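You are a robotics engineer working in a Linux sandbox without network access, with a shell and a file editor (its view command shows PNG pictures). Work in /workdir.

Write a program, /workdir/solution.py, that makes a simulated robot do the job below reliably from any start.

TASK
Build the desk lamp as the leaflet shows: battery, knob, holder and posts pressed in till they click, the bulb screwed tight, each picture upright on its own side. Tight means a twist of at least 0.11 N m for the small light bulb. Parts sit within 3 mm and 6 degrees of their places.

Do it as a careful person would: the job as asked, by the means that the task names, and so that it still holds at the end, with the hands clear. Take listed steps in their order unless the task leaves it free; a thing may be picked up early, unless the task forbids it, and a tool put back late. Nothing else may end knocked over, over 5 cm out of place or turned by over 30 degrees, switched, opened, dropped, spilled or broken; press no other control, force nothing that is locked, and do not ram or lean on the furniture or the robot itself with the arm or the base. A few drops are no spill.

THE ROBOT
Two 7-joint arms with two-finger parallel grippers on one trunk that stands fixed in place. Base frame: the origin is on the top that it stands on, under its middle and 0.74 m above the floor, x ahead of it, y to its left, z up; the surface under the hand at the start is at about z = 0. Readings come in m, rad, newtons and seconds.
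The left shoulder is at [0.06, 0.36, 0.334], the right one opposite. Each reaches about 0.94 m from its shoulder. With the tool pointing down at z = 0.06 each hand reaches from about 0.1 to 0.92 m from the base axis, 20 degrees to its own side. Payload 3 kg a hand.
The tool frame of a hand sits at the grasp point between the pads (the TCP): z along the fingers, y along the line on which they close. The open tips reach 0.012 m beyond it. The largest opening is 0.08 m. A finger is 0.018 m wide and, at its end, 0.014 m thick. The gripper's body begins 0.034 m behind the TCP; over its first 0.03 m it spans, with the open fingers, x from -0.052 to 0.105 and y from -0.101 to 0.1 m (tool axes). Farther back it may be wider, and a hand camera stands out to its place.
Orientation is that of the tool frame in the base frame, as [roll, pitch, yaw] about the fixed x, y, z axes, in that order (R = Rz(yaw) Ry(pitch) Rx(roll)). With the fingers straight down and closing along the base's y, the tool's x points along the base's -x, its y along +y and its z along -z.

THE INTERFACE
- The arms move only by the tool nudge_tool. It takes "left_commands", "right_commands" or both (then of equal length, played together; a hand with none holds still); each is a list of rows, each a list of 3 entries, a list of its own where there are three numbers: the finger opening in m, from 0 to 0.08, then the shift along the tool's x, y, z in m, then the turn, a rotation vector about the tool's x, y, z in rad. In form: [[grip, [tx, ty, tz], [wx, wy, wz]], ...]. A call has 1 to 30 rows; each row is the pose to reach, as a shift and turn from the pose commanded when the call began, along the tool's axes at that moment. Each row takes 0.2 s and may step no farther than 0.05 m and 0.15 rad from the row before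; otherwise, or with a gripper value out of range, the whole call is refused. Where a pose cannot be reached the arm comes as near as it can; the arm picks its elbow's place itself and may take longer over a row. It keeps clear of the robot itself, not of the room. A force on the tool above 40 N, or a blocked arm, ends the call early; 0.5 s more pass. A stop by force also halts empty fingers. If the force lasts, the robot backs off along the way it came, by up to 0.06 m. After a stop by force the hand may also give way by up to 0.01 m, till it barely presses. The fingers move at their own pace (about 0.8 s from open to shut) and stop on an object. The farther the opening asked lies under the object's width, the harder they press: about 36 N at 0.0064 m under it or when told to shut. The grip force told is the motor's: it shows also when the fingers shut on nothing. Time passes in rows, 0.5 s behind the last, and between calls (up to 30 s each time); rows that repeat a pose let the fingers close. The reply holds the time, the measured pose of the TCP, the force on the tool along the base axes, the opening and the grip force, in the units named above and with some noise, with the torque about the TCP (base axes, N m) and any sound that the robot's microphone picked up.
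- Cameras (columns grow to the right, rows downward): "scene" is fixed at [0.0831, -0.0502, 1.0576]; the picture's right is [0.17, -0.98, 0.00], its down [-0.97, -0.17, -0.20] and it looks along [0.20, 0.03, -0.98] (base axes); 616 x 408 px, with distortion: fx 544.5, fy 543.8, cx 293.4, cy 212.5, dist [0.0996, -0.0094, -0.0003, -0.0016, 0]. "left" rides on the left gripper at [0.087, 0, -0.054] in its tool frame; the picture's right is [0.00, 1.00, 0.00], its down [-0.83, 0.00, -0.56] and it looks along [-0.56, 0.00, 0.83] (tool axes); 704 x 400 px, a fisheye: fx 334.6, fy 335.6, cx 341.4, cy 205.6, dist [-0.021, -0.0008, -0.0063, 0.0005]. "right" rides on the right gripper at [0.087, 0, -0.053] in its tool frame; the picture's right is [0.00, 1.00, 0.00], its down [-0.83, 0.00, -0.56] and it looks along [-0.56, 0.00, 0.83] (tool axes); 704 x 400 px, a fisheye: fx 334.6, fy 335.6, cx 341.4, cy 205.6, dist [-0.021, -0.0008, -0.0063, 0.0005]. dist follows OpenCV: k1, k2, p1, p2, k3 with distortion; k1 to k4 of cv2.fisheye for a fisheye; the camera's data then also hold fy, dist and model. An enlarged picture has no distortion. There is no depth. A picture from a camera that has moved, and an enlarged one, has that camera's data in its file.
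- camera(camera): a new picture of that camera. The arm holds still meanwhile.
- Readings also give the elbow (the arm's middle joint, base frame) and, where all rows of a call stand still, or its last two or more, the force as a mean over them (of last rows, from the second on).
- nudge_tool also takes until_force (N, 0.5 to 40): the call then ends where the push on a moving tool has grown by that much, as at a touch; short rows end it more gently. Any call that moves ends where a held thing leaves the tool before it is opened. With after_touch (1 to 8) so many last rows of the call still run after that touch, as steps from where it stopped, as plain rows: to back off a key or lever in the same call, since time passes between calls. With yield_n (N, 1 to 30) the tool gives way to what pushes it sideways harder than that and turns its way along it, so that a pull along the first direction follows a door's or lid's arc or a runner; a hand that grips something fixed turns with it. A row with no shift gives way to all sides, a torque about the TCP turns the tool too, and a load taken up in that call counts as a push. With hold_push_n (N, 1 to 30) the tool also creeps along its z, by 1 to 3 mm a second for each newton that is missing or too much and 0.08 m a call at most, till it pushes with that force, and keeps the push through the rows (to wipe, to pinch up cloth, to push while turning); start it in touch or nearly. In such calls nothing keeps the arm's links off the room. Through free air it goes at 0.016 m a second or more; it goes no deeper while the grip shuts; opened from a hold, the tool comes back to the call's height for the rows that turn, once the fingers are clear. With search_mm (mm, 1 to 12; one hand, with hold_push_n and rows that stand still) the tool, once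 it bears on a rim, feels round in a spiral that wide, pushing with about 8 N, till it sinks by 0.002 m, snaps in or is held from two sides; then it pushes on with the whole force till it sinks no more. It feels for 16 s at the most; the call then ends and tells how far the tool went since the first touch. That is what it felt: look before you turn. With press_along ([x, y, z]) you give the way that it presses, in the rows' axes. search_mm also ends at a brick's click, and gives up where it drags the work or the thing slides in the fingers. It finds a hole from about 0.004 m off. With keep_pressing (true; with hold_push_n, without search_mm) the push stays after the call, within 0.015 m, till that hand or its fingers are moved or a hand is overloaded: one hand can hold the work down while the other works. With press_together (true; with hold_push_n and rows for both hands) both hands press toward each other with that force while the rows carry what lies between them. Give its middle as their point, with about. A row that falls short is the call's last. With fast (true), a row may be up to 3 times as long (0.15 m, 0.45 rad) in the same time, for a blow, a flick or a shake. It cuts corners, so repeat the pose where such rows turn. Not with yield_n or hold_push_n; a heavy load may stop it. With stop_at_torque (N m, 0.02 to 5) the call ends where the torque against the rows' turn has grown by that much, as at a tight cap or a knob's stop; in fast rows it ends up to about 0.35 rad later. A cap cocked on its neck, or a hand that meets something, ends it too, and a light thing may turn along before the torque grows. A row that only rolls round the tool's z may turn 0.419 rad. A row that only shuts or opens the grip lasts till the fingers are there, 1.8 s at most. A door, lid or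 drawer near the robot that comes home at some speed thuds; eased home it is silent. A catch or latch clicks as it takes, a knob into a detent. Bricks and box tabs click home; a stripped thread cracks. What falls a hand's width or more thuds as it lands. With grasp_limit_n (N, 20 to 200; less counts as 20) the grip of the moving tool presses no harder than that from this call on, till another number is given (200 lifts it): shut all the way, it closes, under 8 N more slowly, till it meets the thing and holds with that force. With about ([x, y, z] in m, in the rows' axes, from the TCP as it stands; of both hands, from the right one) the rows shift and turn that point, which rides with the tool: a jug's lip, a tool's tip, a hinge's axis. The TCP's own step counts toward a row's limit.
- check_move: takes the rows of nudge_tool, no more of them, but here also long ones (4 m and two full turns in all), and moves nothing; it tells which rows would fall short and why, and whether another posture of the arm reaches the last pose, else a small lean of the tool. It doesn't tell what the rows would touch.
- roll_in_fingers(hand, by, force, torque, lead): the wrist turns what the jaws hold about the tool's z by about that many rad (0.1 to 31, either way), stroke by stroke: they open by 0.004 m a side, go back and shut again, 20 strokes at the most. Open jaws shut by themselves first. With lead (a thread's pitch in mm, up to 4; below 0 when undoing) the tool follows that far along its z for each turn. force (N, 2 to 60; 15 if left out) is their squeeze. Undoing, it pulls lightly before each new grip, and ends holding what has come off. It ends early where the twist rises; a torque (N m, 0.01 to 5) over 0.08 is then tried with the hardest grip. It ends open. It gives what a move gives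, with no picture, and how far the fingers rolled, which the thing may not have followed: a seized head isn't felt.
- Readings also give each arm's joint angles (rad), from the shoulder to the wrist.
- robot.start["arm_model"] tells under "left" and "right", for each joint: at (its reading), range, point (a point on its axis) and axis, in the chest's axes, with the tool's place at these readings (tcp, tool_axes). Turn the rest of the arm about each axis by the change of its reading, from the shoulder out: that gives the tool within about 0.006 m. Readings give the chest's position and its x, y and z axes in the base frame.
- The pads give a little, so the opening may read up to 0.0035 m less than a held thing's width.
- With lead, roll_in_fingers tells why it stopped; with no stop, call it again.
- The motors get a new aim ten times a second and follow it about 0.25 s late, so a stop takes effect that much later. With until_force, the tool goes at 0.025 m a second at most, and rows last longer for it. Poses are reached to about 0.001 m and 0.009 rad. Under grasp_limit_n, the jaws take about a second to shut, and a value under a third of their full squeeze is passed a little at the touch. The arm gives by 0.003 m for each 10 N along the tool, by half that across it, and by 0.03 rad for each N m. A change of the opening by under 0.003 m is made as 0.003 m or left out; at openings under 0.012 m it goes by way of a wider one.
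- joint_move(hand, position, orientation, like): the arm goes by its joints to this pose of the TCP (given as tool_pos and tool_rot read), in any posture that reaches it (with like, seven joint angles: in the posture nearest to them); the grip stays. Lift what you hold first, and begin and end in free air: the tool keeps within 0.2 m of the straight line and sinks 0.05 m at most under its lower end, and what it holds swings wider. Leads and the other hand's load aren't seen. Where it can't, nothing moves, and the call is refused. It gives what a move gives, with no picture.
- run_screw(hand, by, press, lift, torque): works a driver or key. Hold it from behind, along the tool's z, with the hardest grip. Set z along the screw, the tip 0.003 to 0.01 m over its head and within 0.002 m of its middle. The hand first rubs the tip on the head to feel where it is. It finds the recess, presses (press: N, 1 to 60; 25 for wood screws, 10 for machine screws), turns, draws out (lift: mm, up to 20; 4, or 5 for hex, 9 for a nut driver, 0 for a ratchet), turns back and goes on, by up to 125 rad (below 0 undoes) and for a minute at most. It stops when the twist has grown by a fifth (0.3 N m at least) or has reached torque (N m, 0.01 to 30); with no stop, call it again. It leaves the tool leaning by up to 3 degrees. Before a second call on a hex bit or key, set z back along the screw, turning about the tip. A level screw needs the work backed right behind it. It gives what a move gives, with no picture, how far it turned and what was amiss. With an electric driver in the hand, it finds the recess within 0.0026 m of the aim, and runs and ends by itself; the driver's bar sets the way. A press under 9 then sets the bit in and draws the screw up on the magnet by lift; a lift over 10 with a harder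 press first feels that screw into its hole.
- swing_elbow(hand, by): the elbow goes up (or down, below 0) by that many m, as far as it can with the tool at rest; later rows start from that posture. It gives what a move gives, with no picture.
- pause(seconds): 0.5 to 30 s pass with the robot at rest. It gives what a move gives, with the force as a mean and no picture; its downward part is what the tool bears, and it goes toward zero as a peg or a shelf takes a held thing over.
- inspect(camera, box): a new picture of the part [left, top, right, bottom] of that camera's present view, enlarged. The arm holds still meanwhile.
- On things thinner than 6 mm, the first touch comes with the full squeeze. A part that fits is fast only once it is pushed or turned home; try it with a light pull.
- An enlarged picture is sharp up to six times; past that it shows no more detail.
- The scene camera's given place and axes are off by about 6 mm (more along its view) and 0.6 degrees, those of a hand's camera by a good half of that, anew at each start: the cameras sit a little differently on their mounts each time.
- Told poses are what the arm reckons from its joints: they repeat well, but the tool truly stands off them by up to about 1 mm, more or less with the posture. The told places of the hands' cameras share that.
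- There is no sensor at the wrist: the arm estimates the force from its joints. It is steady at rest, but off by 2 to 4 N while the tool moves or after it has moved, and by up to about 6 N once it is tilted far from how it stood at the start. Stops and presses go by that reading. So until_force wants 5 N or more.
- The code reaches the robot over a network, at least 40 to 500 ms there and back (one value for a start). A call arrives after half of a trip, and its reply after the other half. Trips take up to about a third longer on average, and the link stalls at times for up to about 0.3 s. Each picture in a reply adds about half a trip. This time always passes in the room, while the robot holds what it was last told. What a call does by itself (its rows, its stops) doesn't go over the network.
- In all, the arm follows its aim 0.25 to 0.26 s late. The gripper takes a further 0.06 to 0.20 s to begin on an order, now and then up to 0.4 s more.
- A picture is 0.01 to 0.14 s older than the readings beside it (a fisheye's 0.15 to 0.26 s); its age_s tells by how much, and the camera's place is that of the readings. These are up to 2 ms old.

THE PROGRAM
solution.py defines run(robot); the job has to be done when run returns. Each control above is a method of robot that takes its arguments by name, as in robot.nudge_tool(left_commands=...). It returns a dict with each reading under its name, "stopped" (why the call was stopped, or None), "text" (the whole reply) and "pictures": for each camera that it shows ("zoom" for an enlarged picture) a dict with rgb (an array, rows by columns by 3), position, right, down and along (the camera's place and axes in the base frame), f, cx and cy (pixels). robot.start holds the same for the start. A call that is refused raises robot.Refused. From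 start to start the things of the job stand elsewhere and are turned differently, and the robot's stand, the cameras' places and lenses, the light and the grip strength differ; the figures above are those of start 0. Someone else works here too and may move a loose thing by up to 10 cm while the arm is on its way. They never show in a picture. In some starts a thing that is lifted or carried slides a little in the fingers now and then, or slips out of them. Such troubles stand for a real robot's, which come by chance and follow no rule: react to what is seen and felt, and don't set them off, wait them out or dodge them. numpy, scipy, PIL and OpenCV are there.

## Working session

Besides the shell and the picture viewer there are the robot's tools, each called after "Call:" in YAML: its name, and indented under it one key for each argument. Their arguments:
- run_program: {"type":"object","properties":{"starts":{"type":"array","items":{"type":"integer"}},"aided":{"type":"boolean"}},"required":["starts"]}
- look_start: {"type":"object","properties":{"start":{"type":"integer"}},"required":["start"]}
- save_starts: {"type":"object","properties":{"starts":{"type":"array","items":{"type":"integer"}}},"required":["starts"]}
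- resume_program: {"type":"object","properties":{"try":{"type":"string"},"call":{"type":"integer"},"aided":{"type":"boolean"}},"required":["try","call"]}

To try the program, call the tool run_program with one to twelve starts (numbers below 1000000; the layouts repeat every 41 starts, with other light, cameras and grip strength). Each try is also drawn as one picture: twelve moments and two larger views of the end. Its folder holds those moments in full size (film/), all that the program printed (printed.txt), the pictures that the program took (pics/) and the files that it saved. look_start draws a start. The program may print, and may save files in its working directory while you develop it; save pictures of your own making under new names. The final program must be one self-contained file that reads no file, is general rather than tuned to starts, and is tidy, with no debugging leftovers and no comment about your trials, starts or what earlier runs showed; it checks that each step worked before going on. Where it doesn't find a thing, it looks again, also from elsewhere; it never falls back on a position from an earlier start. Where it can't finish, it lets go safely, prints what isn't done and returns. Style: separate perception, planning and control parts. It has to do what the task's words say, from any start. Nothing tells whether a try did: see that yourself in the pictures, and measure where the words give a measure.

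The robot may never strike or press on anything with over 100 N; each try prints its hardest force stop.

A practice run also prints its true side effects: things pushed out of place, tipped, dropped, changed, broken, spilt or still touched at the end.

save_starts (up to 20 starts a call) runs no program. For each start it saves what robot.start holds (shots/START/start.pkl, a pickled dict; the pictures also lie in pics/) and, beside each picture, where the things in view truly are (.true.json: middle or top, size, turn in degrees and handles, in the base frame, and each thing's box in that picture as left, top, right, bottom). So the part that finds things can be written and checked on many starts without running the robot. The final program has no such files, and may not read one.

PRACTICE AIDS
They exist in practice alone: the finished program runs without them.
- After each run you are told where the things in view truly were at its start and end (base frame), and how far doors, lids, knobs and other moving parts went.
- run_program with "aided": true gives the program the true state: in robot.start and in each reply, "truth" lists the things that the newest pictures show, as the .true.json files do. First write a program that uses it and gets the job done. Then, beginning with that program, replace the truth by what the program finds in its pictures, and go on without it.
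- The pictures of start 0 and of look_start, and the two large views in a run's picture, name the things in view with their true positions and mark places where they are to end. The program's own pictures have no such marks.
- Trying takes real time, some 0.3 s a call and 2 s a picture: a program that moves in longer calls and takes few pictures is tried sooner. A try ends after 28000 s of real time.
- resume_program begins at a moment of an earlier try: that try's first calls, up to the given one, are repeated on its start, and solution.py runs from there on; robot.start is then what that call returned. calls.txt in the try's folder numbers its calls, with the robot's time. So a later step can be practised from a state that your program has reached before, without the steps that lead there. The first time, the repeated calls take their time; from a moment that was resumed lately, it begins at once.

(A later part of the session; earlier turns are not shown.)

```bash
cd /workdir/dev; cat p6_moves.py p7_control.py
```

```text
# ======================================================================================
# Planning: the parts, how each may be held, and the way from where it lies to its seat
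# ======================================================================================

@dataclass
class Grasp:
    """The tool's pose in a part's frame, and the part's width between the pads."""
    pose: np.ndarray
    width: float

    @property
    def opening(self):
        return min(self.width + 0.011, 0.08)


@dataclass
class Part:
    """`seats` are equally right poses on the base; the part first meets its place `entry` above them."""
    name: str
    shape: Shape
    seats: list
    grasps: list
    entry: float
    fit: str = "loose"


def pinches(height, width, turns, pitches, rolls=(0,), yaw=0):
    """Grasps at a height (mm) on a part's axis: turned about it in steps, pitched away from it and rolled (degrees)."""
    return [Grasp(shift(z=height * MM) @ turn(z=math.radians(yaw + 360 * k / turns)) @ FINGERS_DOWN
                  @ turn(y=math.radians(pitch)) @ turn(z=math.radians(roll)), width * MM)
            for k in range(turns) for pitch in pitches for roll in rolls]


def seats(x, y, z, turns, yaw=0.0):
    return [flat_pose(x * MM, y * MM, yaw + 2 * math.pi * k / turns, z * MM) for k in range(turns)]


def panel(name, x, y):
    return Part(name, PANELS[name], seats(x, LAMP_AXIS_Y + y, DECK, 2, math.pi / 2 if x else 0.0),
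                pinches(100, 3, 2, (0, 15, -15)), 110 * MM, "slide")


SIDEWAYS = (60, 75, 90, 105, 120, -60, -75, -90, -105, -120)
POST_NAMES = [f"post {k + 1}" for k in range(4)]
STEPS = [
    Part("battery", BATTERY, seats(CLIP_X, CONTROLS_Y, DECK, 1),
         pinches(14, 26.5, 2, (0, 10, -10, 20, -20, 30)) + pinches(15.5, 48.5, 2, (0, 12, -12, 25), yaw=90), 9 * MM, "click"),
    Part("knob", KNOB, seats(SHAFT_X, CONTROLS_Y, 24.5, 12), pinches(14, 23.6, 12, (0, 25, -20)), 11 * MM, "click"),
    Part("holder", HOLDER, seats(0, LAMP_AXIS_Y, DECK, 4),
         pinches(23, 28, 24, (0,)) + pinches(0, 28, 24, SIDEWAYS) + pinches(13, 28, 24, SIDEWAYS)
         + pinches(7.5, 37, 24, (90,), (90, -90)), 11 * MM, "click"),
    Part("bulb", BULB, seats(0, LAMP_AXIS_Y, DECK + 11.3, 12),
         pinches(46, 35, 12, (0,)) + pinches(7, 13.4, 24, SIDEWAYS) + pinches(43.5, 35, 24, SIDEWAYS, (0, 20, -20)), 15 * MM, "screw"),
    *[Part(name, POST, seats(x, y, DECK, 4), pinches(100, 16, 4, (0, 15, -15)), 11 * MM, "click")
      for name, (x, y) in zip(POST_NAMES, POST_HOLES)],
    panel("tree", 0, 40), panel("rocket", -40, 0), panel("star", 40, 0), panel("heart", 0, -40),
    Part("roof", ROOF, seats(0, LAMP_AXIS_Y, DECK + 110, 4), pinches(19.5, 18, 12, (0, 25, -20)), 9 * MM)]


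@dataclass
class Reach:
    """A way for a hand to bring a grasp to a part's pose, or to `short` over it.

    The arm goes by its joints to `posture`, where the tool stands at `before`, and then straight on."""
    hand: str
    grasp: Grasp
    pose: np.ndarray
    before: np.ndarray
    short: float = 0.0
    posture: np.ndarray = None
    cost: float = math.inf

    @property
    def tool(self):
        return shift(z=self.short) @ self.pose @ self.grasp.pose


def cheapest(reaches):
    return min(reaches, key=lambda reach: reach.cost, default=None)


def camera_pose(target, distance, azimuth, slant):
    """A camera that faces the target along the azimuth, slanted from straight down."""
    return shift(*target) @ turn(z=azimuth) @ turn(y=-slant) @ shift(z=distance) @ FINGERS_DOWN @ turn(z=math.pi / 2)


class Tactics:
    """Chooses grasps, seats, places to hand a part over or to lay it down, and places to look from."""

    STAND_OFF, HOVER = 0.06, 0.035
    LENS = np.array([0.087, 0.0, -0.054])

    def __init__(self, planner):
        self.planner, self.world = planner, planner.world
        self.parked = {hand: planner.body(hand, planner.homes[hand], hand_spheres(0.08))[0] for hand in HANDS}
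        self.tried = []

    def dislike(self, hand, tool):
        """The cost of reaching over to the other arm's side, and of doing again what has failed before."""
        across = -np.sign(self.planner.chains[hand].shoulder[1]) * tool[1, 3]
        repeats = sum(failed.hand == hand and np.abs(failed.tool - tool).max() < 0.05 for failed in self.tried)
        return 10 * max(0.0, across - 0.08) + 1.5 * repeats

    def feasible(self, reaches, skip=(), alone=True):
        """Those of the reaches that are free, with their postures and costs filled in."""
        out = []
        for hand, opening in {(reach.hand, reach.grasp.opening) for reach in reaches}:
            group = [reach for reach in reaches if (reach.hand, reach.grasp.opening) == (hand, opening)]
            paths = np.array([np.linspace(reach.before, reach.tool, 5) for reach in group])
            room = self.planner.hand_room(paths.reshape(-1, 4, 4), hand_spheres(opening), skip).reshape(-1, 5).min(1)
            free = np.flatnonzero(room > 0.5 * MM)
            postures, costs = self.planner.postures(hand, paths[free, ::2], self.parked[OTHER[hand]] if alone else None)
            for k, posture, cost in zip(free, postures, costs):
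                group[k].posture = posture[0]
                group[k].cost = cost + 1.5 * max(0.0, 1 - room[k] / 0.012) + self.dislike(hand, group[k].tool)
            out += [reach for reach in group if math.isfinite(reach.cost)]
        return sorted(out, key=lambda reach: reach.cost)

    def hidden_share(self, reach, shape, skip):
        """How much of the shape at the reach's pose is hidden from the camera at the reach's start."""
        eye, points = apply(reach.before, self.LENS), apply(reach.pose, (shape.corners + shape.middle) / 2)
        hidden = np.zeros(len(points), bool)
        for thing in self.world.others(*skip):
            if np.linalg.norm(thing.middle - eye) < thing.shape.radius + 0.25:
                hidden |= thing.shape.hides(apply(inv(thing.pose), eye), apply(inv(thing.pose), points))
        return hidden.mean()

    def lift_needed(self, tool, grasp):
        """By how much the open fingers at a tool pose have to be raised to clear the table."""
        return max(0.0, 0.3 * MM - self.planner.headroom(tool[None], finger_spheres(grasp.opening))[0])

    def picks(self, part, pose):
        """The ways to take hold of a part that rests at a pose, its fingers drawn back where the table is near."""
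        reaches = []
        for grasp in part.grasps:
            tool = pose @ grasp.pose
            if tool[2, 2] > -0.8 or abs(tool[2, 1]) > 0.3:
                continue
            back = self.lift_needed(tool, grasp) / -tool[2, 2]
            if back < 0.007:
                grasp = Grasp(grasp.pose @ shift(z=-back), grasp.width)
                reaches += [Reach(hand, grasp, pose, pose @ grasp.pose @ shift(z=-self.STAND_OFF)) for hand in HANDS]
        reaches = self.feasible(reaches, [part.name])
        for reach in reaches:
            reach.cost += 2.5 * lean_of(reach.tool @ FINGERS_DOWN) + 2 * self.hidden_share(reach, part.shape, [part.name])
        return sorted(reaches, key=lambda reach: reach.cost)

    def seatings(self, part, hand, grasps):
        """The ways in which a hand could seat the part by one of the grasps, or set it in to be pressed home."""
        upright = [grasp for grasp in grasps if lean_of(grasp.pose @ FINGERS_DOWN) < 0.6]
        poses = [self.world.things["base"].pose @ seat for seat in part.seats]
        reaches = self.feasible([Reach(hand, grasp, pose, shift(z=part.entry + self.HOVER) @ pose @ grasp.pose, short)
                                 for grasp in upright for pose in poses
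                                 for short in ((0.0, part.entry - 0.002) if part.fit == "click" else (0.0,))], [part.name])
        for reach in reaches:
            reach.cost += (4 if part.fit == "screw" else 1) * lean_of(reach.tool @ FINGERS_DOWN) + 3 * (reach.short > 0)
        return sorted(reaches, key=lambda reach: reach.cost)

    def backdrop(self, reach, end):
        """The tool pose nearest to a reach's start at which the camera sees a point of the load against bare table."""
        eye = apply(reach.before, self.LENS)
        rays = apply(reach.before, end + box(0.04, 0.008, 0)) - eye
        behind = np.linspace(eye + rays, eye + rays * eye[2] / -rays[:, 2:], 12).reshape(-1, 3)
        steps = np.arange(-0.18, 0.19, 0.03)
        shifts = np.array([shift(x, y) for x in steps for y in steps])
        bare = room_to_boxes(carry(shifts, np.c_[behind, np.full(len(behind), 0.012)]), self.world.boxes()) > 0
        raised = reach.before @ inv(reach.grasp.pose)
        options = self.feasible([Reach(reach.hand, reach.grasp, by @ raised, reach.before) for by in shifts[bare]])
        best = min(options, key=lambda option: option.cost + 30 * gap(option.tool, reach.before)[0], default=None)
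        return best.tool if best else reach.before

    def stroke(self, hand, joints, axis, grasp):
        """The free arc through which a hand can turn about its own axis.

        Returns its first and last angle, counted from the tool pose `axis`."""
        middle = self.planner.chains[hand].roll_to(joints, 0.0)
        angles = np.arange(min(middle - 1.8, 0), max(middle + 1.5, 0.01), 0.05)
        room = self.planner.hand_room(axis @ np.array([turn(z=a) for a in angles]), hand_spheres(grasp.opening))
        blocked = angles[room < min(0.004, room[np.argmin(np.abs(angles))])]
        return max(blocked[blocked < 0] + 0.05, default=angles[0]), min(blocked[blocked > 0] - 0.05, default=angles[-1])

    def partners(self, held, grasps):
        """Those grasps that the other hand can come to while the part is held by `held`, with the room left."""
        giver = carry(held.pose[None], hand_spheres(held.opening))[0]
        out = []
        for grasp in grasps:
            path = np.array([grasp.pose @ shift(z=-back) for back in (0, 0.02, self.STAND_OFF)])
            room = room_between(carry(path, hand_spheres(grasp.opening)), giver).min()
            palm_room = room_between(carry(path[:1], PALM_SPHERES), giver).min()
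            if room > 1.0 * MM and palm_room > 0.005:
                out.append((grasp, palm_room))
        return out

    def final_grasps(self, part):
        """For each hand, the part's grasps by which it could seat it."""
        return {hand: list({id(r.grasp): r.grasp for r in self.seatings(part, hand, part.grasps)}.values()) for hand in HANDS}

    def pick(self, part, pose, finals):
        """The best way to pick a part up, and how many changes of grasp it will still need."""
        options = []
        for reach in self.picks(part, pose):
            if options and min(options, key=lambda option: option[0])[0] < reach.cost:
                break
            seating = cheapest(self.seatings(part, reach.hand, [reach.grasp]))
            if seating:
                options.append((reach.cost + seating.cost, 0, reach))
            elif partners := self.partners(reach.grasp, finals[OTHER[reach.hand]]):
                options.append((reach.cost + 4 - 30 * min(max(room for _, room in partners), 0.025), 1, reach))
            elif self.world.carriers.get(part.name) is None:
                options.append((reach.cost + 8, 2, reach))
        _, changes, reach = min(options, key=lambda option: option[0], default=(0, math.inf, None))
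        return reach, changes

    def meeting(self, part, giver, held, finals):
        """Where two hands can pass a part: the giver's reach and the taker's, or None."""
        taker = OTHER[giver]
        places = [shift(x, y, z) @ turn(z=yaw) @ turn(y=tilt) for z in (0.17, 0.23, 0.3) for x in (0.3, 0.38, 0.46)
                  for y in (-0.06, 0.06) for yaw in (0, 0.5, -0.5) for tilt in (0, -0.4)]
        partners = self.partners(held, finals[taker])
        for grasp, _ in sorted(partners, key=lambda p: -min(p[1], 0.025) - 0.02 * abs(p[0].pose[:3, 1] @ held.pose[:3, 1]))[:3]:
            along = {giver: held.pose[:3, 2], taker: grasp.pose[:3, 2]}
            across = unit(along["right"] - along["left"])
            ahead = unit(np.cross(across, 1e-3 * held.pose[:3, 0] - along["right"] - along["left"]))
            frame = shift(*grasp.pose[:3, 3])
            frame[:3, :3] = np.c_[ahead, across, np.cross(ahead, across)]
            pairs = [[Reach(hand, g, place @ inv(frame), place @ inv(frame) @ g.pose @ shift(z=-self.STAND_OFF))
                      for hand, g in ((giver, held), (taker, grasp))] for place in places]
            self.feasible([reach for pair in pairs for reach in pair], [part.name], alone=False)
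            for give, take in sorted(pairs, key=lambda pair: pair[0].cost + pair[1].cost + 5 * pair[1].tool[2, 3]):
                if math.isfinite(give.cost + take.cost) and self._apart(give, take):
                    return give, take
        return None

    def _apart(self, *reaches):
        """Whether two arms keep their links off each other at the ends of their reaches."""
        bodies, links = [], []
        for reach in reaches:
            chain = self.planner.chains[reach.hand]
            q = chain.solve(reach.tool[None], reach.posture)[0]
            bodies.append(self.planner.body(reach.hand, q, PALM_SPHERES))
            links.append(chain.spheres_at(q))
        return min(room_between(links[0], bodies[1])[0], room_between(links[1], bodies[0])[0]) > 0.03

    def laying(self, part, hand, held, poses):
        """The ways to lay the held part down at one of the poses, or to let it go just over it."""
        reaches = [Reach(hand, held, pose, shift(z=self.HOVER) @ pose @ held.pose, self.lift_needed(pose @ held.pose, held))
                   for pose in poses]
        return self.feasible([reach for reach in reaches if reach.short < 0.008], [part.name])

    def free_spots(self, part):
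        """Places on the table with room for the part, the best first."""
        spots = np.array([(x, y, 0.012, 0.0) for x in np.arange(0.16, 0.58, 0.03) for y in np.arange(-0.3, 0.36, 0.03)])
        room = room_to_boxes(spots[:, None], self.world.boxes([part.name]), 0.2) - part.shape.radius
        merit = np.minimum(room, 0.06) - 0.1 * np.linalg.norm(spots[:, :2] - (0.36, 0.0), axis=1)
        return [spots[k, :2] for k in np.argsort(-merit) if room[k] > 0.008]

    def resting_place(self, part, hand, held, finals):
        """A free place on the table from which the held part can be taken further, or None."""
        rests = [stance for stance in STANCES.get(part.shape, []) if (stance @ held.pose)[2, 2] < -0.75]
        rests = [turn(z=k * math.pi / 4) @ stance for stance in rests[:1] for k in range(8)]
        for spot in self.free_spots(part)[:12]:
            poses = [shift(*(spot - apply(rest, part.shape.middle)[:2])) @ rest for rest in rests]
            for reach in self.laying(part, hand, held, poses):
                if self.pick(part, reach.pose, finals)[1] < 2:
                    return reach
        return None

    def vantages(self, hand, cameras, mount, balls, other=None):
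        """Those camera poses that the hand can take up, as (cost, camera pose, posture)."""
        tools, other = np.array(cameras) @ inv(mount), self.parked[OTHER[hand]] if other is None else other
        free = np.flatnonzero((self.planner.hand_room(tools, balls) > 0.03) & (room_between(carry(tools, balls), other) > 0.05))
        postures, costs = self.planner.postures(hand, tools[free, None], other)
        return [(cost, cameras[k], q[0]) for k, q, cost in zip(free, postures, costs) if math.isfinite(cost)]


# ======================================================================================
# Control: moving the arms and taking pictures
# ======================================================================================

class Setback(Exception):
    """A step didn't work; it may be tried again."""


class Lost(Setback):
    """The named thing isn't where it was believed to be."""

    def __init__(self, name, how="isn't where it was"):
        super().__init__(f"the {name} {how}")
        self.name = name


class Link:
    """The connection to the robot, with its latest readings and the number of clicks heard so far."""

    def __init__(self, robot):
        self.robot, self.reading = robot, robot.start
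        self.at_rest, self.clicks = True, 0

    def act(self, control, **arguments):
        try:
            reply = getattr(self.robot, control)(**arguments)
        except self.robot.Refused as refusal:
            raise Setback(f"{control} was refused: {refusal}") from refusal
        self.reading = {**self.reading, **reply}
        self.at_rest = control in ("pause", "inspect")
        self.clicks += any(sound in str(reply.get("heard")) for sound in ("snap", "click"))
        return reply

    def rest(self):
        if not self.at_rest:
            self.act("pause", seconds=0.5)


class Arm:
    """One arm. `aim` is the tool pose from which the robot counts its rows.

    `part` is what it holds, and `load` that part's shape and pose in the tool frame."""

    WIDE, EMPTY = 0.08, 1.0 * MM

    def __init__(self, link, hand, chain):
        self.link, self.hand, self.chain = link, hand, chain
        self.aim, self.grip = self.pose, self.WIDE
        self.part, self.load, self.held_width = None, None, 0.0

    def read(self, name):
        return self.link.reading[f"{self.hand}_{name}"]

    @property
    def pose(self):
        pose = shift(*self.read("tool_pos"))
        pose[:3, :3] = Rotation.from_euler("xyz", self.read("tool_rot")).as_matrix()
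        return pose

    @property
    def joints(self):
        return np.array(self.read("joint angles"))

    @property
    def width(self):
        return self.read("grip_width")

    @property
    def held(self):
        """The load in the room's frame."""
        return Thing(self.load.shape, self.pose @ self.load.pose)

    @property
    def grasp(self):
        return Grasp(inv(self.load.pose), self.width)

    @property
    def bulk(self):
        balls = hand_spheres(self.width)
        return balls if self.load is None else np.vstack([balls, thing_spheres(self.load)])

    @property
    def fingers(self):
        return [Thing(FINGER, self.pose @ turn(z=side) @ shift(y=self.width / 2)) for side in (0, math.pi)]

    def hold(self, part, pose):
        self.part, self.load, self.held_width = part, Thing(part.shape, pose), self.width

    def forget_load(self):
        self.part = self.load = None

    def check_load(self):
        """Makes sure that what was held is still between the fingers."""
        if self.part and self.width < max(self.held_width - 0.003, self.EMPTY):
            self.link.act("pause", seconds=1.0)
            self.held_width, name = self.width, self.part.name
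            if self.width < self.EMPTY:
                self.forget_load()
                raise Lost(name, "slipped out of the fingers")

    def _moved(self, reply, goal, may_stop=False):
        self.aim = self.pose if reply["stopped"] else goal
        self.check_load()
        if reply["stopped"] and not may_stop:
            raise Setback(reply["stopped"])

    def play(self, poses, **options):
        """Runs the tool through the poses, one row each; tells whether it stopped short, as one of the options asks."""
        for first in range(0, len(poses), 30):
            batch = poses[first:first + 30]
            steps = [step_of(inv(self.aim) @ pose) for pose in batch]
            rows = [[self.grip, step[:3].tolist(), step[3:].tolist()] for step in steps]
            reply = self.link.act("nudge_tool", **{f"{self.hand}_commands": rows}, **options)
            self._moved(reply, batch[-1], bool(options))
            if reply["stopped"]:
                return True
        return False

    def glide(self, goal, step=0.025, **options):
        """Takes the tool straight to a pose, by `step` a row."""
        move = step_of(inv(self.aim) @ goal)
        count = max(1, math.ceil(np.linalg.norm(move[:3]) / step), math.ceil(np.linalg.norm(move[3:]) / 0.1))
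        return self.play([self.aim @ step_pose(move * k / count) for k in range(1, count + 1)], **options)

    def rise(self, height, step=0.025):
        self.glide(shift(z=height) @ self.aim, step)

    def steer(self, goal, step=0.025, **options):
        """Glides from where the tool is measured to be, which takes out what it lags behind its aim."""
        self.link.rest()
        self.aim = self.pose
        return self.glide(goal, step, **options)

    def home_in(self, goal, tip):
        """Comes down onto a pose from just over it, again and again, till a point that rides with the tool stands true."""
        self.steer(shift(z=0.006) @ goal)
        for _ in range(4):
            self.play([shift(z=height) @ goal for height in (0.006, 0.006, 0.006, 0.003, 0.0)])
            self.link.rest()
            miss = (apply(self.pose, tip) - apply(goal, tip)) * (1, 1, 0)
            if np.linalg.norm(miss) < 0.35 * MM:
                return
            self.aim = shift(*0.7 * miss) @ self.aim

    def relax(self):
        """Takes off whatever push the tool is left with."""
        self.link.rest()
        self.glide(self.pose)

        self.grip = float(np.clip(opening, 0, self.WIDE))
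        self.play([self.aim])

    def let_go(self, opening, away):
        self.forget_load()
        self.set_grip(opening)
        self.glide(away)

    def swing(self, stops):
        """Goes by the joints through the postures, in legs short enough to stay on the planned way."""
        for stop in stops:
            start = self.joints
            legs = math.ceil(np.abs((stop - start) * (1, 1, 1, 1, 0.7, 0.7, 0.3)).max() / 0.9)
            for q in np.linspace(start, stop, legs + 1)[1:]:
                goal = self.chain.tool_at(q)[0]
                reply = self.link.act("joint_move", hand=self.hand, position=goal[:3, 3].tolist(), like=q.tolist(),
                                      orientation=Rotation.from_matrix(goal[:3, :3]).as_euler("xyz").tolist())
                self._moved(reply, goal)


class Eye:
    """A hand's camera. `mount` is its pose in the tool frame, put right by calibration."""

    def __init__(self, link, arm):
        self.link, self.arm = link, arm
        self.lens = link.robot.start["pictures"][arm.hand]
        told = shift(*self.lens["position"])
        told[:3, :3] = Rotation.from_matrix(np.c_[self.lens["right"], self.lens["down"], self.lens["along"]]).as_matrix()
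        self.mount, self.balance = inv(arm.pose) @ told, None

    def box_round(self, points, margin):
        """The part of the fisheye picture that shows the points (camera frame), with a margin in px."""
        lens, across = self.lens, np.linalg.norm(points[:, :2], axis=1, keepdims=True)
        angle = np.arctan2(across, points[:, 2:])
        bent = angle * (1 + sum(k * angle ** (2 * n + 2) for n, k in enumerate(lens["dist"])))
        pixels = points[:, :2] / np.maximum(across, 1e-9) * bent * (lens["f"], lens["fy"]) + (lens["cx"], lens["cy"])
        size = np.array(lens["rgb"].shape[1::-1])
        low = np.clip(pixels.min(0) - margin, size * (0.15, 0), size * (0.85, 1) - 60)
        high = np.clip(pixels.max(0) + margin, low + 60, size * (0.85, 1))
        return [int(v) for v in (*low, *high)]

    def snap(self, points, other):
        """A view of the given points of the room, or a wide one; the other arm's hand may be in the way."""
        self.link.rest()
        pose = self.arm.pose @ self.mount
        seen = box(1.4, 1.4, (1, 1)) if points is None else apply(inv(pose), points)
        picture = self.link.act("inspect", camera=self.arm.hand, box=self.box_round(seen, 12))["pictures"]["zoom"]
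        view = View(picture, pose, self.balance, [*self.arm.fingers, *other.fingers, Thing(PALM, other.pose)])
        self.balance = view.balance
        return view


class Crew:
    """Both arms with their cameras, and what they know of the room."""

    BUMP = 10.0

    def __init__(self, robot):
        self.link = Link(robot)
        chains = {hand: Chain(robot.start, hand) for hand in HANDS}
        self.arms = {hand: Arm(self.link, hand, chains[hand]) for hand in HANDS}
        self.eyes = {hand: Eye(self.link, self.arms[hand]) for hand in HANDS}
        self.world = World([chain.shoulder for chain in chains.values()])
        self.planner = Planner(self.world, chains)
        self.tactics = Tactics(self.planner)

    def body(self, hand):
        return self.planner.body(hand, self.arms[hand].joints, self.arms[hand].bulk)[0]

    def travel(self, hand, posture, alone=True):
        """Takes an arm to a posture along a free route; with `alone`, the other arm is parked first."""
        arm, other = self.arms[hand], self.arms[OTHER[hand]]
        if alone:
            self.park(other.hand)
        if np.abs(arm.joints - posture).max() < 0.04:
            return
        route = self.planner.route(hand, arm.joints, posture, arm.bulk, self.body(other.hand))
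        if route is None:
            raise Setback(f"the {hand} arm finds no free way")
        if route.rise:
            arm.rise(route.rise, 0.03)
        arm.swing(route.stops)
        if route.fall and arm.glide(shift(z=-route.fall) @ arm.aim, until_force=self.BUMP):
            arm.rise(0.04)
            raise Setback(f"the {hand} hand met something on its way down")

    def return_to(self, hand, tool, posture):
        """Takes the tool to a pose in free air: straight if it is near, else by way of a posture near that pose."""
        distance, angle = gap(self.arms[hand].pose, tool)
        if distance > 0.06 or angle > 0.1:
            self.travel(hand, posture)
        self.arms[hand].steer(tool)

    def park(self, hand):
        self.travel(hand, self.planner.homes[hand], alone=False)

    def look(self, hand, points=None):
        view = self.eyes[hand].snap(points, self.arms[OTHER[hand]])
        for arm in self.arms.values():
            arm.check_load()
        return view

    def vantages(self, hand, cameras, alone=True):
        other = None if alone else self.body(OTHER[hand])
        return self.tactics.vantages(hand, cameras, self.eyes[hand].mount, self.arms[hand].bulk, other)
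```

```bash
cd /workdir/dev; cat p8_scout.py p9_build.py
```

```text
# ======================================================================================
# Control: looking round, and keeping track of things
# ======================================================================================

UNSURVEYED = Shape(Solid(box((100, 800), 1100, (0, 270))),
                   bulk=[box((100, 560), 1100, (0, 135)), box((560, 800), 1100, (0, 270))])
LOOSE = {"base": BASE, "stand": FULL_STAND, "rack": FULL_RACK, "roof": ROOF,
         "battery": BATTERY, "knob": KNOB, "holder": HOLDER, "bulb": BULB}
# Hand, the place that it looks at, and the azimuth and slant of its view.
SURVEYS = [
    [("right", (0.33, -0.25), 0.0, 0.0), ("right", (0.43, -0.05), 0.0, 0.2),
     ("left", (0.43, 0.1), 0.0, 0.2), ("left", (0.33, 0.33), 0.0, 0.0)],
    [("left", (0.2, 0.1), -1.6, 0.3), ("right", (0.2, -0.1), 1.6, 0.3),
     ("right", (0.42, -0.3), -1.2, 0.4), ("left", (0.42, 0.3), 1.2, 0.4)]]


class Scout:
    """Takes the cameras to where they are needed and puts what they show into the world."""

    def __init__(self, crew):
        self.crew, self.world = crew, crew.world

    def wide_views(self, survey):
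        """Views of the table from high up; a hand that holds something leaves its share to the other."""
        views = []
        for hand, (x, y), azimuth, slant in survey:
            hand = OTHER[hand] if self.crew.arms[hand].part else hand
            cameras = [camera_pose((x, y, 0), distance, azimuth + more, slant)
                       for distance in (0.55, 0.5) for more in (0, 0.4, -0.4)]
            for _, _, posture in self.crew.vantages(hand, cameras)[:1]:
                self.crew.travel(hand, posture)
                views.append(self.crew.look(hand))
        return views

    def search_table(self, shapes, needed):
        """Looks for the named shapes, from more sides if a needed one is missing; returns those found and the views."""
        views, found = [], {}
        for survey in SURVEYS:
            views += self.wide_views(survey)
            found |= find_things(views, {n: s for n, s in shapes.items() if n not in found}, list(found.values()))
            if not (missing := [name for name in needed if name not in found]):
                return found, views
        raise Setback(f"not found: {', '.join(missing)}")

    def survey(self):
        """Calibrates the cameras on the lamp's base, then finds everything on the table."""
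        self.world.put("unsurveyed", Thing(UNSURVEYED, np.eye(4)))
        for arm in self.crew.arms.values():
            arm.glide(shift(-0.05, 0, max(0.42 - arm.pose[2, 3], 0)) @ arm.aim, 0.045)
        base = self.search_table({"base": BASE}, ["base"])[0]["base"]
        for hand in HANDS:
            base = self.calibrate(hand, base)
        found, views = self.search_table(LOOSE, LOOSE)
        for name, thing in found.items():
            self.world.put(name, Thing(thing.shape.kind, thing.pose))
        for name, post in posts_in(found["stand"], views, POST_NAMES).items():
            self.world.put(name, post, "stand")
        self.world.right_wall = (right_edge(views) or self.world.right_wall) + 0.005
        if leaflet := find_leaflet(views):
            self.world.put("leaflet", leaflet)
        self.read_rack(list(PANELS))
        self.world.take("unsurveyed")

    def resurvey(self):
        """Looks over the table again, for what has gone astray and for whatever else has been moved."""
        world = self.world
        needed = {world.carriers.get(name) or name for name in world.astray}
        shapes = {name: world.whole(name).shape for name in LOOSE if name in world.things and not world.carriers[name]}
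        shapes |= {part.name: part.shape for part in STEPS if part.name in needed}
        found, views = self.search_table(shapes, needed)
        moved = [name for name, thing in found.items()
                 if name in needed or np.linalg.norm(thing.middle - world.whole(name).middle) > 0.008]
        for name in moved:
            world.move(name, found[name].pose) if name in world.things else world.put(name, found[name])
        if "stand" in moved:
            for name, post in posts_in(world.things["stand"], views, world.riders("stand")).items():
                world.put(name, post, "stand")
        if "rack" in moved and world.riders("rack"):
            self.read_rack(world.riders("rack"))
        world.astray.clear()

    def calibrate(self, hand, base):
        """Views the base from several sides and corrects the camera's mount by it; returns the base as measured."""
        cameras = [camera_pose(base.middle, distance, azimuth, slant) for azimuth in np.arange(-3, 3.2, 0.4)
                   for distance, slant in ((0.3, 0.05), (0.3, 0.35), (0.33, 0.6))]
        vantages, views = self.crew.vantages(hand, cameras), []
        for count in (4, 3, 3):
            chosen = []
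            for _ in range(min(count, len(vantages))):
                taken = [view.pose for view in views] + [camera for _, camera, _ in chosen]
                novelty = [min([gap(camera, c)[1] + 5 * gap(camera, c)[0] for c in taken], default=0) - 1.5 * cost
                           for cost, camera, _ in vantages]
                chosen.append(vantages.pop(int(np.argmax(novelty))))
            for _, _, posture in sorted(chosen, key=lambda vantage: vantage[2][6]):
                self.crew.travel(hand, posture)
                views.append(self.crew.look(hand, base.corners))
            if result := calibrate(views, base):
                self.crew.eyes[hand].mount = self.crew.eyes[hand].mount @ result[0]
                return Thing(BASE, result[1])
        raise Setback(f"the {hand} camera can't be calibrated")

    def read_rack(self, names):
        """Looks at the panels' faces to tell which is which."""
        rack, views = self.world.things["rack"], []
        cameras = [camera_pose(rack.middle, 0.42, yaw_of(rack.pose) + side + more, slant)
                   for side in (-math.pi / 2, math.pi / 2) for more in (0, 0.35, -0.35) for slant in (0.5, 0.75)]
        options = [(cost + camera[2, 3] * 5, hand, posture) for hand in HANDS if not self.crew.arms[hand].part
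                   for cost, camera, posture in self.crew.vantages(hand, cameras)]
        for _, hand, posture in sorted(options, key=lambda option: option[0])[:4]:
            self.crew.travel(hand, posture)
            views.append(self.crew.look(hand, rack.corners))
            rack = Thing(RACK, refine(views, rack, rack.pose, NEARLY, 0.005)[0])
            if panels := panels_in(rack, views, names):
                self.world.put("rack", rack)
                for name, thing in panels.items():
                    self.world.put(name, thing, "rack")
                return
        raise Setback("the panels can't be told apart")

    def locate(self, hand, name):
        """Measures, from where the hand is, a thing that should be near its known pose."""
        world, arm = self.world, self.crew.arms[hand]
        name = "rack" if world.carriers[name] == "rack" else name
        if name in ("base", "rack"):
            world.move(name, flat_pose(*world.things[name].pose[:2, 3], yaw_of(world.things[name].pose)))
        with_it = POST_NAMES if name == "base" and set(POST_NAMES) <= set(world.riders(name)) else []
        thing = joined(*[world.things[each] for each in (name, *with_it)])
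        blockers = world.others(name, *with_it) + ([arm.held] if arm.part else [])
        pose, match = settle(self.crew.look(hand, thing.corners), thing, NEARLY, 0.004, blockers)
        if match < 0.55 and thing.shape in STANCES and not world.carriers[name] and name != "rack":
            view = self.crew.look(hand, thing.middle + box(*[0.1 + thing.shape.radius] * 2, 0.02))
            find = spot(view, thing.shape, thing.middle, 0.06, blockers)
            if find.score > 0.5:
                closer = settle(self.crew.look(hand, find.thing.corners), find.thing, NEARLY, 0.003, blockers)
                pose, match = closer if closer[1] > match else (pose, match)
        if match < 0.3:
            raise Lost(name)
        world.move(name, pose)

    def gauge(self, hand):
        """Measures how the hand's load sits in its fingers; tells whether it could be made out."""
        arm = self.crew.arms[hand]
        view = self.crew.look(hand, grown(arm.held, 0.004 + 0.2 * arm.load.shape.radius))
        pose, match = in_fingers(view, arm.held, arm.pose)
        if match > 0.3:
            arm.load.pose = inv(arm.pose) @ pose
        return match > 0.3

    def look_round(self, hand, thing, count):
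        """Yields close views of a thing: from where the hand is, then from other sides."""
        yield self.crew.look(hand, grown(thing, 0.012))
        cameras = [camera_pose(thing.middle, 0.2 + thing.shape.radius, azimuth, slant)
                   for azimuth in np.arange(-3, 3.2, 0.4) for slant in (0.3, 0.6)]
        vantages = self.crew.vantages(hand, cameras)
        for _ in range(min(count - 1, len(vantages))):
            here = self.crew.arms[hand].pose @ self.crew.eyes[hand].mount
            novelty = [min(gap(camera, here)[1], 1.5) - cost for cost, camera, _ in vantages]
            self.crew.travel(hand, vantages.pop(int(np.argmax(novelty)))[2])
            yield self.crew.look(hand, grown(thing, 0.012))

    def confirm(self, hand, name):
        """Makes sure that a part that was just let go is in its seat; returns by how much it stands proud."""
        thing, others = self.world.things[name], self.world.others(name)
        for view in self.look_round(hand, thing, 3):
            pose, match = in_seat(view, thing, others)
            off = inv(thing.pose) @ pose
            if match > 0.35 and np.linalg.norm(off[:2, 3]) < 0.0025 and gap(thing.pose, pose)[1] < 0.1:
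                return off[2, 3]
        self.world.take(name)
        raise Lost(name, "doesn't stand at its seat")


# ======================================================================================
# Control: building the lamp
# ======================================================================================

TOUCH = 8.0


class Fitting:
    """One attempt to make a held part fast in its seat; `aside` moves the aim off the seat by a little."""

    PRESS, TWIST = 32.0, 0.25
    MOUTH, HOME = 2.5 * MM, 2.0 * MM

    def __init__(self, crew, scout, part, reach, aside):
        self.crew, self.scout, self.part, self.reach, self.aside = crew, scout, part, reach, aside
        self.world, self.arm = crew.world, crew.arms[reach.hand]
        self.seat = inv(self.world.things["base"].pose) @ reach.pose
        self.clicks_before = crew.link.clicks

    @property
    def place(self):
        return self.world.things["base"].pose @ self.seat

    @property
    def proud(self):
        return (inv(self.place) @ self.arm.held.pose)[2, 3]

    @property
    def at_rim(self):
        return self.proud > self.part.entry - self.MOUTH

    @property
    def clicked(self):
        return self.crew.link.clicks > self.clicks_before

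    def over(self, height):
        """The tool pose that holds the part at a height over its seat."""
        return shift(z=height) @ self.place @ self.aside @ inv(self.arm.load.pose)

    def gauge_panel(self):
        """Measures a panel where its lower end, which is hard to tell from the base's wood, shows against the table."""
        near = max(np.array([(35.5, 0, 3), (-35.5, 0, 3)]) * MM, key=lambda end: apply(self.arm.load.pose, end)[0])
        self.arm.glide(self.crew.tactics.backdrop(self.reach, apply(self.arm.load.pose, near)))
        self.scout.gauge(self.arm.hand)
        self.arm.glide(self.reach.before, 0.015)

    def line_up(self):
        """Brings the part to just over its seat; False if a close look shows that the reach has to be planned anew."""
        arm, part = self.arm, self.part
        self.crew.travel(arm.hand, self.reach.posture)
        if part.fit == "slide":
            self.gauge_panel()
        for height in (0.016, 0.008):
            self.scout.locate(arm.hand, "base")
            if part.fit != "slide":
                self.scout.gauge(arm.hand)
            distance, angle = gap(self.over(self.reach.short), self.reach.tool)
            if distance > 0.008 or angle > 0.1:
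                return False
            if arm.steer(self.over(part.entry + height), until_force=TOUCH):
                arm.rise(0.02)
                raise Setback(f"the {part.name} met something over its seat")
        arm.home_in(self.over(part.entry + 0.002), arm.load.pose[:3, 3])
        return True

    def insert(self):
        """Lowers the part till it bears, feels for the way in if that is at the rim, and presses what has to click."""
        arm, fit = self.arm, self.part.fit
        self.clicks_before = self.crew.link.clicks
        for _ in range(3):
            if not arm.glide(self.over(-0.002), until_force=TOUCH) or fit != "slide" or self.at_rim or self.proud < self.HOME:
                break
        if fit in ("click", "loose") and self.at_rim and not self.clicked:
            down = (-arm.pose[2, :3]).tolist()
            push = 28.0 if fit == "click" and not self.reach.short else 12.0
            arm.play([arm.aim] * 5, hold_push_n=push, search_mm=2.5, press_along=down)
        if fit == "click" and not (self.clicked or self.at_rim or self.reach.short):
            arm.steer(self.over(-0.012), 0.002, until_force=self.PRESS)
        arm.relax()
        if fit in ("click", "loose") and not self.clicked:
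            self.scout.gauge(arm.hand)
        still_out = {"click": self.part.entry - self.MOUTH, "screw": 0.011, "slide": 0.012, "loose": 0.004}[fit]
        if self.proud > still_out and not (fit == "click" and self.clicked):
            arm.rise(self.part.entry + 0.012 - self.proud)
            raise Setback(f"the {self.part.name} didn't go in")

    def screw(self):
        """Turns the bulb in, stroke by stroke, till it is down and the twist has risen twice running."""
        arm, proud, opening = self.arm, self.proud, self.reach.grasp.opening
        arm.forget_load()
        turned = stops = 0
        while turned < 12 * math.pi:
            arm.set_grip(opening)
            axis = flat_pose(*self.place[:2, 3], yaw_of(arm.pose @ FINGERS_DOWN), self.place[2, 3] + 46 * MM) @ FINGERS_DOWN
            first, last = self.crew.tactics.stroke(arm.hand, arm.joints, axis, self.reach.grasp)
            for _ in range(2):
                arm.steer(shift(z=proud) @ axis @ turn(z=first))
            arm.set_grip(0.0)
            arm.link.rest()
            if arm.width < 0.028:
                arm.let_go(opening, shift(z=0.06) @ arm.aim)
                raise Lost(self.part.name, "has left its socket")
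            proud -= arm.pose[2, 3]
            legs = math.ceil((last - first) / 1.6)
            angles = np.linspace(0, (last - first) / legs, 30)[1:]
            stopped = any(arm.play([arm.aim @ turn(z=a) for a in angles], hold_push_n=12.0, stop_at_torque=self.TWIST)
                          for _ in range(legs))
            arm.link.rest()
            proud += arm.pose[2, 3]
            turned += max(last - first, 0.5)
            stops = stops + 1 if stopped and proud < self.MOUTH else 0
            if stops == 2:
                return
        arm.let_go(opening, shift(z=0.06) @ arm.aim)
        raise Lost(self.part.name, "doesn't come tight")

    def press_home(self, tool):
        """Presses a part that is all but in its seat down with a fingertip, the hand turned as in the given tool pose."""
        arm = self.arm
        tip = np.array([np.clip(-0.3 * tool[2, 0], -0.009, 0.009), 0.005, 0.012])
        on_top = shift(*apply(self.place, (0, 0, self.part.shape.high[2])) - apply(tool, tip)) @ tool
        self.crew.return_to(arm.hand, shift(z=0.04) @ on_top, self.reach.posture)
        arm.set_grip(0.0)
        arm.steer(shift(z=-0.002) @ on_top, until_force=TOUCH)
        arm.steer(shift(z=-0.014) @ on_top, 0.002, until_force=36.0 if self.part.fit == "click" else 12.0)
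        arm.let_go(0.04, shift(z=0.05) @ on_top)

    def finish(self):
        """Lets the part go, presses it home unless it has clicked, and makes sure by a look that it is down."""
        arm, part, tool = self.arm, self.part, self.arm.aim
        self.world.put(part.name, Thing(part.shape, self.place), "base")
        arm.let_go(self.reach.grasp.opening, shift(z=0.06) @ tool)
        unsure = part.fit == "click" and not self.clicked
        for _ in range(3):
            if unsure:
                self.press_home(tool)
            self.scout.locate(arm.hand, "base")
            proud = self.scout.confirm(arm.hand, part.name)
            if proud < self.HOME or part.fit == "screw":
                return
            unsure = True
        self.world.put(part.name, Thing(part.shape, shift(z=proud) @ self.place))
        raise Setback(f"the {part.name} stands proud")


class Builder:
    """Brings part after part from where it lies to its seat."""

    PATIENCE, STEPS_A_PART = 12, 40
    FEELING = [(0, 0), (0, 0), (1, 0), (-1, 0), (0, 1), (0, -1), (2, 0), (-2, 0)]

    def __init__(self, robot):
        self.crew = Crew(robot)
        self.scout = Scout(self.crew)
        self.world, self.tactics, self.arms = self.crew.world, self.crew.tactics, self.crew.arms
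        self.misses, self.source = 0, None

    @property
    def holder(self):
        """The arm that holds a part, or None."""
        return next((arm for arm in self.arms.values() if arm.part), None)

    def close_on(self, arm, part, grasp, pose):
        """Goes straight in to the grasp, shuts the fingers and makes sure that the part is between them."""
        tool = pose @ grasp.pose
        arm.grip = grasp.opening
        if arm.steer(tool @ shift(z=-0.035), until_force=TOUCH) or arm.steer(tool, until_force=TOUCH):
            arm.glide(arm.aim @ shift(z=-0.04))
            raise Lost(part.name, "or something else was in the fingers' way")
        arm.set_grip(0.0)
        arm.link.rest()
        if not max(grasp.width - 0.0036, arm.EMPTY) < arm.width < grasp.width + 0.002:
            arm.let_go(grasp.opening, tool @ shift(z=-0.06))
            raise Lost(part.name, "didn't come to lie between the fingers")
        in_hand = inv(arm.pose) @ pose
        in_hand[1, 3] -= apply(in_hand, grasp.pose[:3, 3])[1]
        arm.hold(part, in_hand)

    def pick(self, part, reach):
        """Picks the part up, unless a close look shows that the reach has to be planned anew."""
        arm = self.arms[reach.hand]
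        self.crew.travel(reach.hand, reach.posture)
        arm.set_grip(max(0.06, reach.grasp.opening))
        self.scout.locate(reach.hand, part.name)
        pose = self.world.things[part.name].pose
        distance, angle = gap(pose @ reach.grasp.pose, reach.tool)
        if distance < 0.005 and angle < 0.1:
            self.close_on(arm, part, reach.grasp, pose)
            self.source = pose, self.world.carriers[part.name]
            self.world.take(part.name)
            arm.rise(0.045, 0.012)

    def put_down(self, part, reach):
        arm = self.arms[reach.hand]
        self.crew.travel(reach.hand, reach.posture)
        self.scout.gauge(reach.hand)
        if gap(reach.pose @ inv(arm.load.pose), reach.pose @ reach.grasp.pose)[0] > 0.004:
            return
        arm.steer(shift(z=reach.short - 0.5 * MM) @ reach.pose @ inv(arm.load.pose), until_force=6.0)
        self.world.put(part.name, Thing(part.shape, reach.pose), self.source[1] if reach.pose is self.source[0] else None)
        arm.let_go(reach.grasp.opening, arm.aim @ shift(z=-0.06))

    def hand_over(self, part, give, take):
        giver, taker = self.arms[give.hand], self.arms[take.hand]
        self.crew.travel(give.hand, give.posture)
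        giver.steer(give.tool)
        self.crew.travel(take.hand, take.posture, alone=False)
        taker.set_grip(max(0.06, take.grasp.opening))
        self.scout.gauge(give.hand)
        view = self.crew.look(take.hand, grown(giver.held, 0.008))
        pose, match = in_fingers(view, giver.held, giver.pose, IN_OTHER_HAND)
        pose = pose if match > 0.3 else giver.held.pose
        distance, angle = gap(pose @ take.grasp.pose, take.tool)
        if distance > 0.008 or angle > 0.12:
            giver.load.pose = inv(giver.pose) @ pose
            return
        self.close_on(taker, part, take.grasp, pose)
        giver.let_go(give.grasp.opening, giver.aim @ shift(z=-0.06))

    def seat(self, part, reach):
        """Lines the part up over its seat, lowers it in, makes it fast and lets go."""
        x, y = np.array(self.FEELING[self.misses % len(self.FEELING)]) * MM
        fitting = Fitting(self.crew, self.scout, part, reach, shift(x * (2 if part.fit == "slide" else 1), y))
        if fitting.line_up():
            self.misses += 1
            fitting.insert()
            if part.fit == "screw":
                fitting.screw()
            fitting.finish()

    def way_back(self, arm):
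        """A reach that puts the arm's load back where it was taken from, or None."""
        return cheapest(self.tactics.laying(arm.part, arm.hand, arm.grasp, [self.source[0]]))

    def advance(self, part):
        """Takes the part one step toward its seat."""
        arm, finals = self.holder, self.tactics.final_grasps(part)
        if arm is None:
            step, reaches = self.pick, [self.tactics.pick(part, self.world.things[part.name].pose, finals)[0]]
        elif reach := cheapest(self.tactics.seatings(part, arm.hand, [arm.grasp])):
            step, reaches = self.seat, [reach]
        elif meeting := self.tactics.meeting(part, arm.hand, arm.grasp, finals):
            step, reaches = self.hand_over, meeting
        else:
            step, reaches = self.put_down, [self.tactics.resting_place(part, arm.hand, arm.grasp, finals) or self.way_back(arm)]
        if reaches[0] is None:
            raise Setback(f"there is no way on with the {part.name}")
        try:
            step(part, *reaches)
        except Setback:
            self.tactics.tried += reaches
            raise

    def is_seated(self, part):
        return self.world.carriers.get(part.name) == "base"

    def fit(self, part):
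        """Works at one part till it is seated; looks over the table again when things go astray or setbacks pile up."""
        self.misses, self.tactics.tried = 0, []
        setbacks, doubtful = 0, False
        for _ in range(self.STEPS_A_PART):
            try:
                if self.world.astray or doubtful:
                    doubtful = False
                    self.scout.resurvey()
                if self.is_seated(part):
                    return
                self.advance(part)
            except Setback as setback:
                print(f"Setback: {setback}")
                setbacks += 1
                doubtful = setbacks % 4 == 3
                if isinstance(setback, Lost) and not (self.holder and setback.name == part.name):
                    self.world.astray.add(setback.name)
                if setbacks == self.PATIENCE:
                    break
        raise Setback(f"the {part.name} couldn't be fitted")

    def build(self):
        for attempts_left in (2, 1, 0):
            try:
                self.scout.survey()
                break
            except Setback as setback:
                print(f"Setback: {setback}")
                if not attempts_left:
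                    raise
        for part in STEPS:
            self.fit(part)

    def withdraw(self):
        """Puts down whatever is still held and takes both hands clear."""
        for _ in range(3):
            try:
                if arm := self.holder:
                    if reach := self.way_back(arm):
                        self.put_down(arm.part, reach)
                for hand in HANDS:
                    self.crew.park(hand)
                if not self.holder:
                    return
            except Setback as setback:
                print(f"Setback: {setback}")


def run(robot):
    builder = Builder(robot)
    try:
        builder.build()
        print("The lamp is built.")
    except Setback as setback:
        undone = ", ".join(part.name for part in STEPS if not builder.is_seated(part))
        print(f"Stopped, because {setback}. Not fitted: {undone}.")
    builder.withdraw()
```

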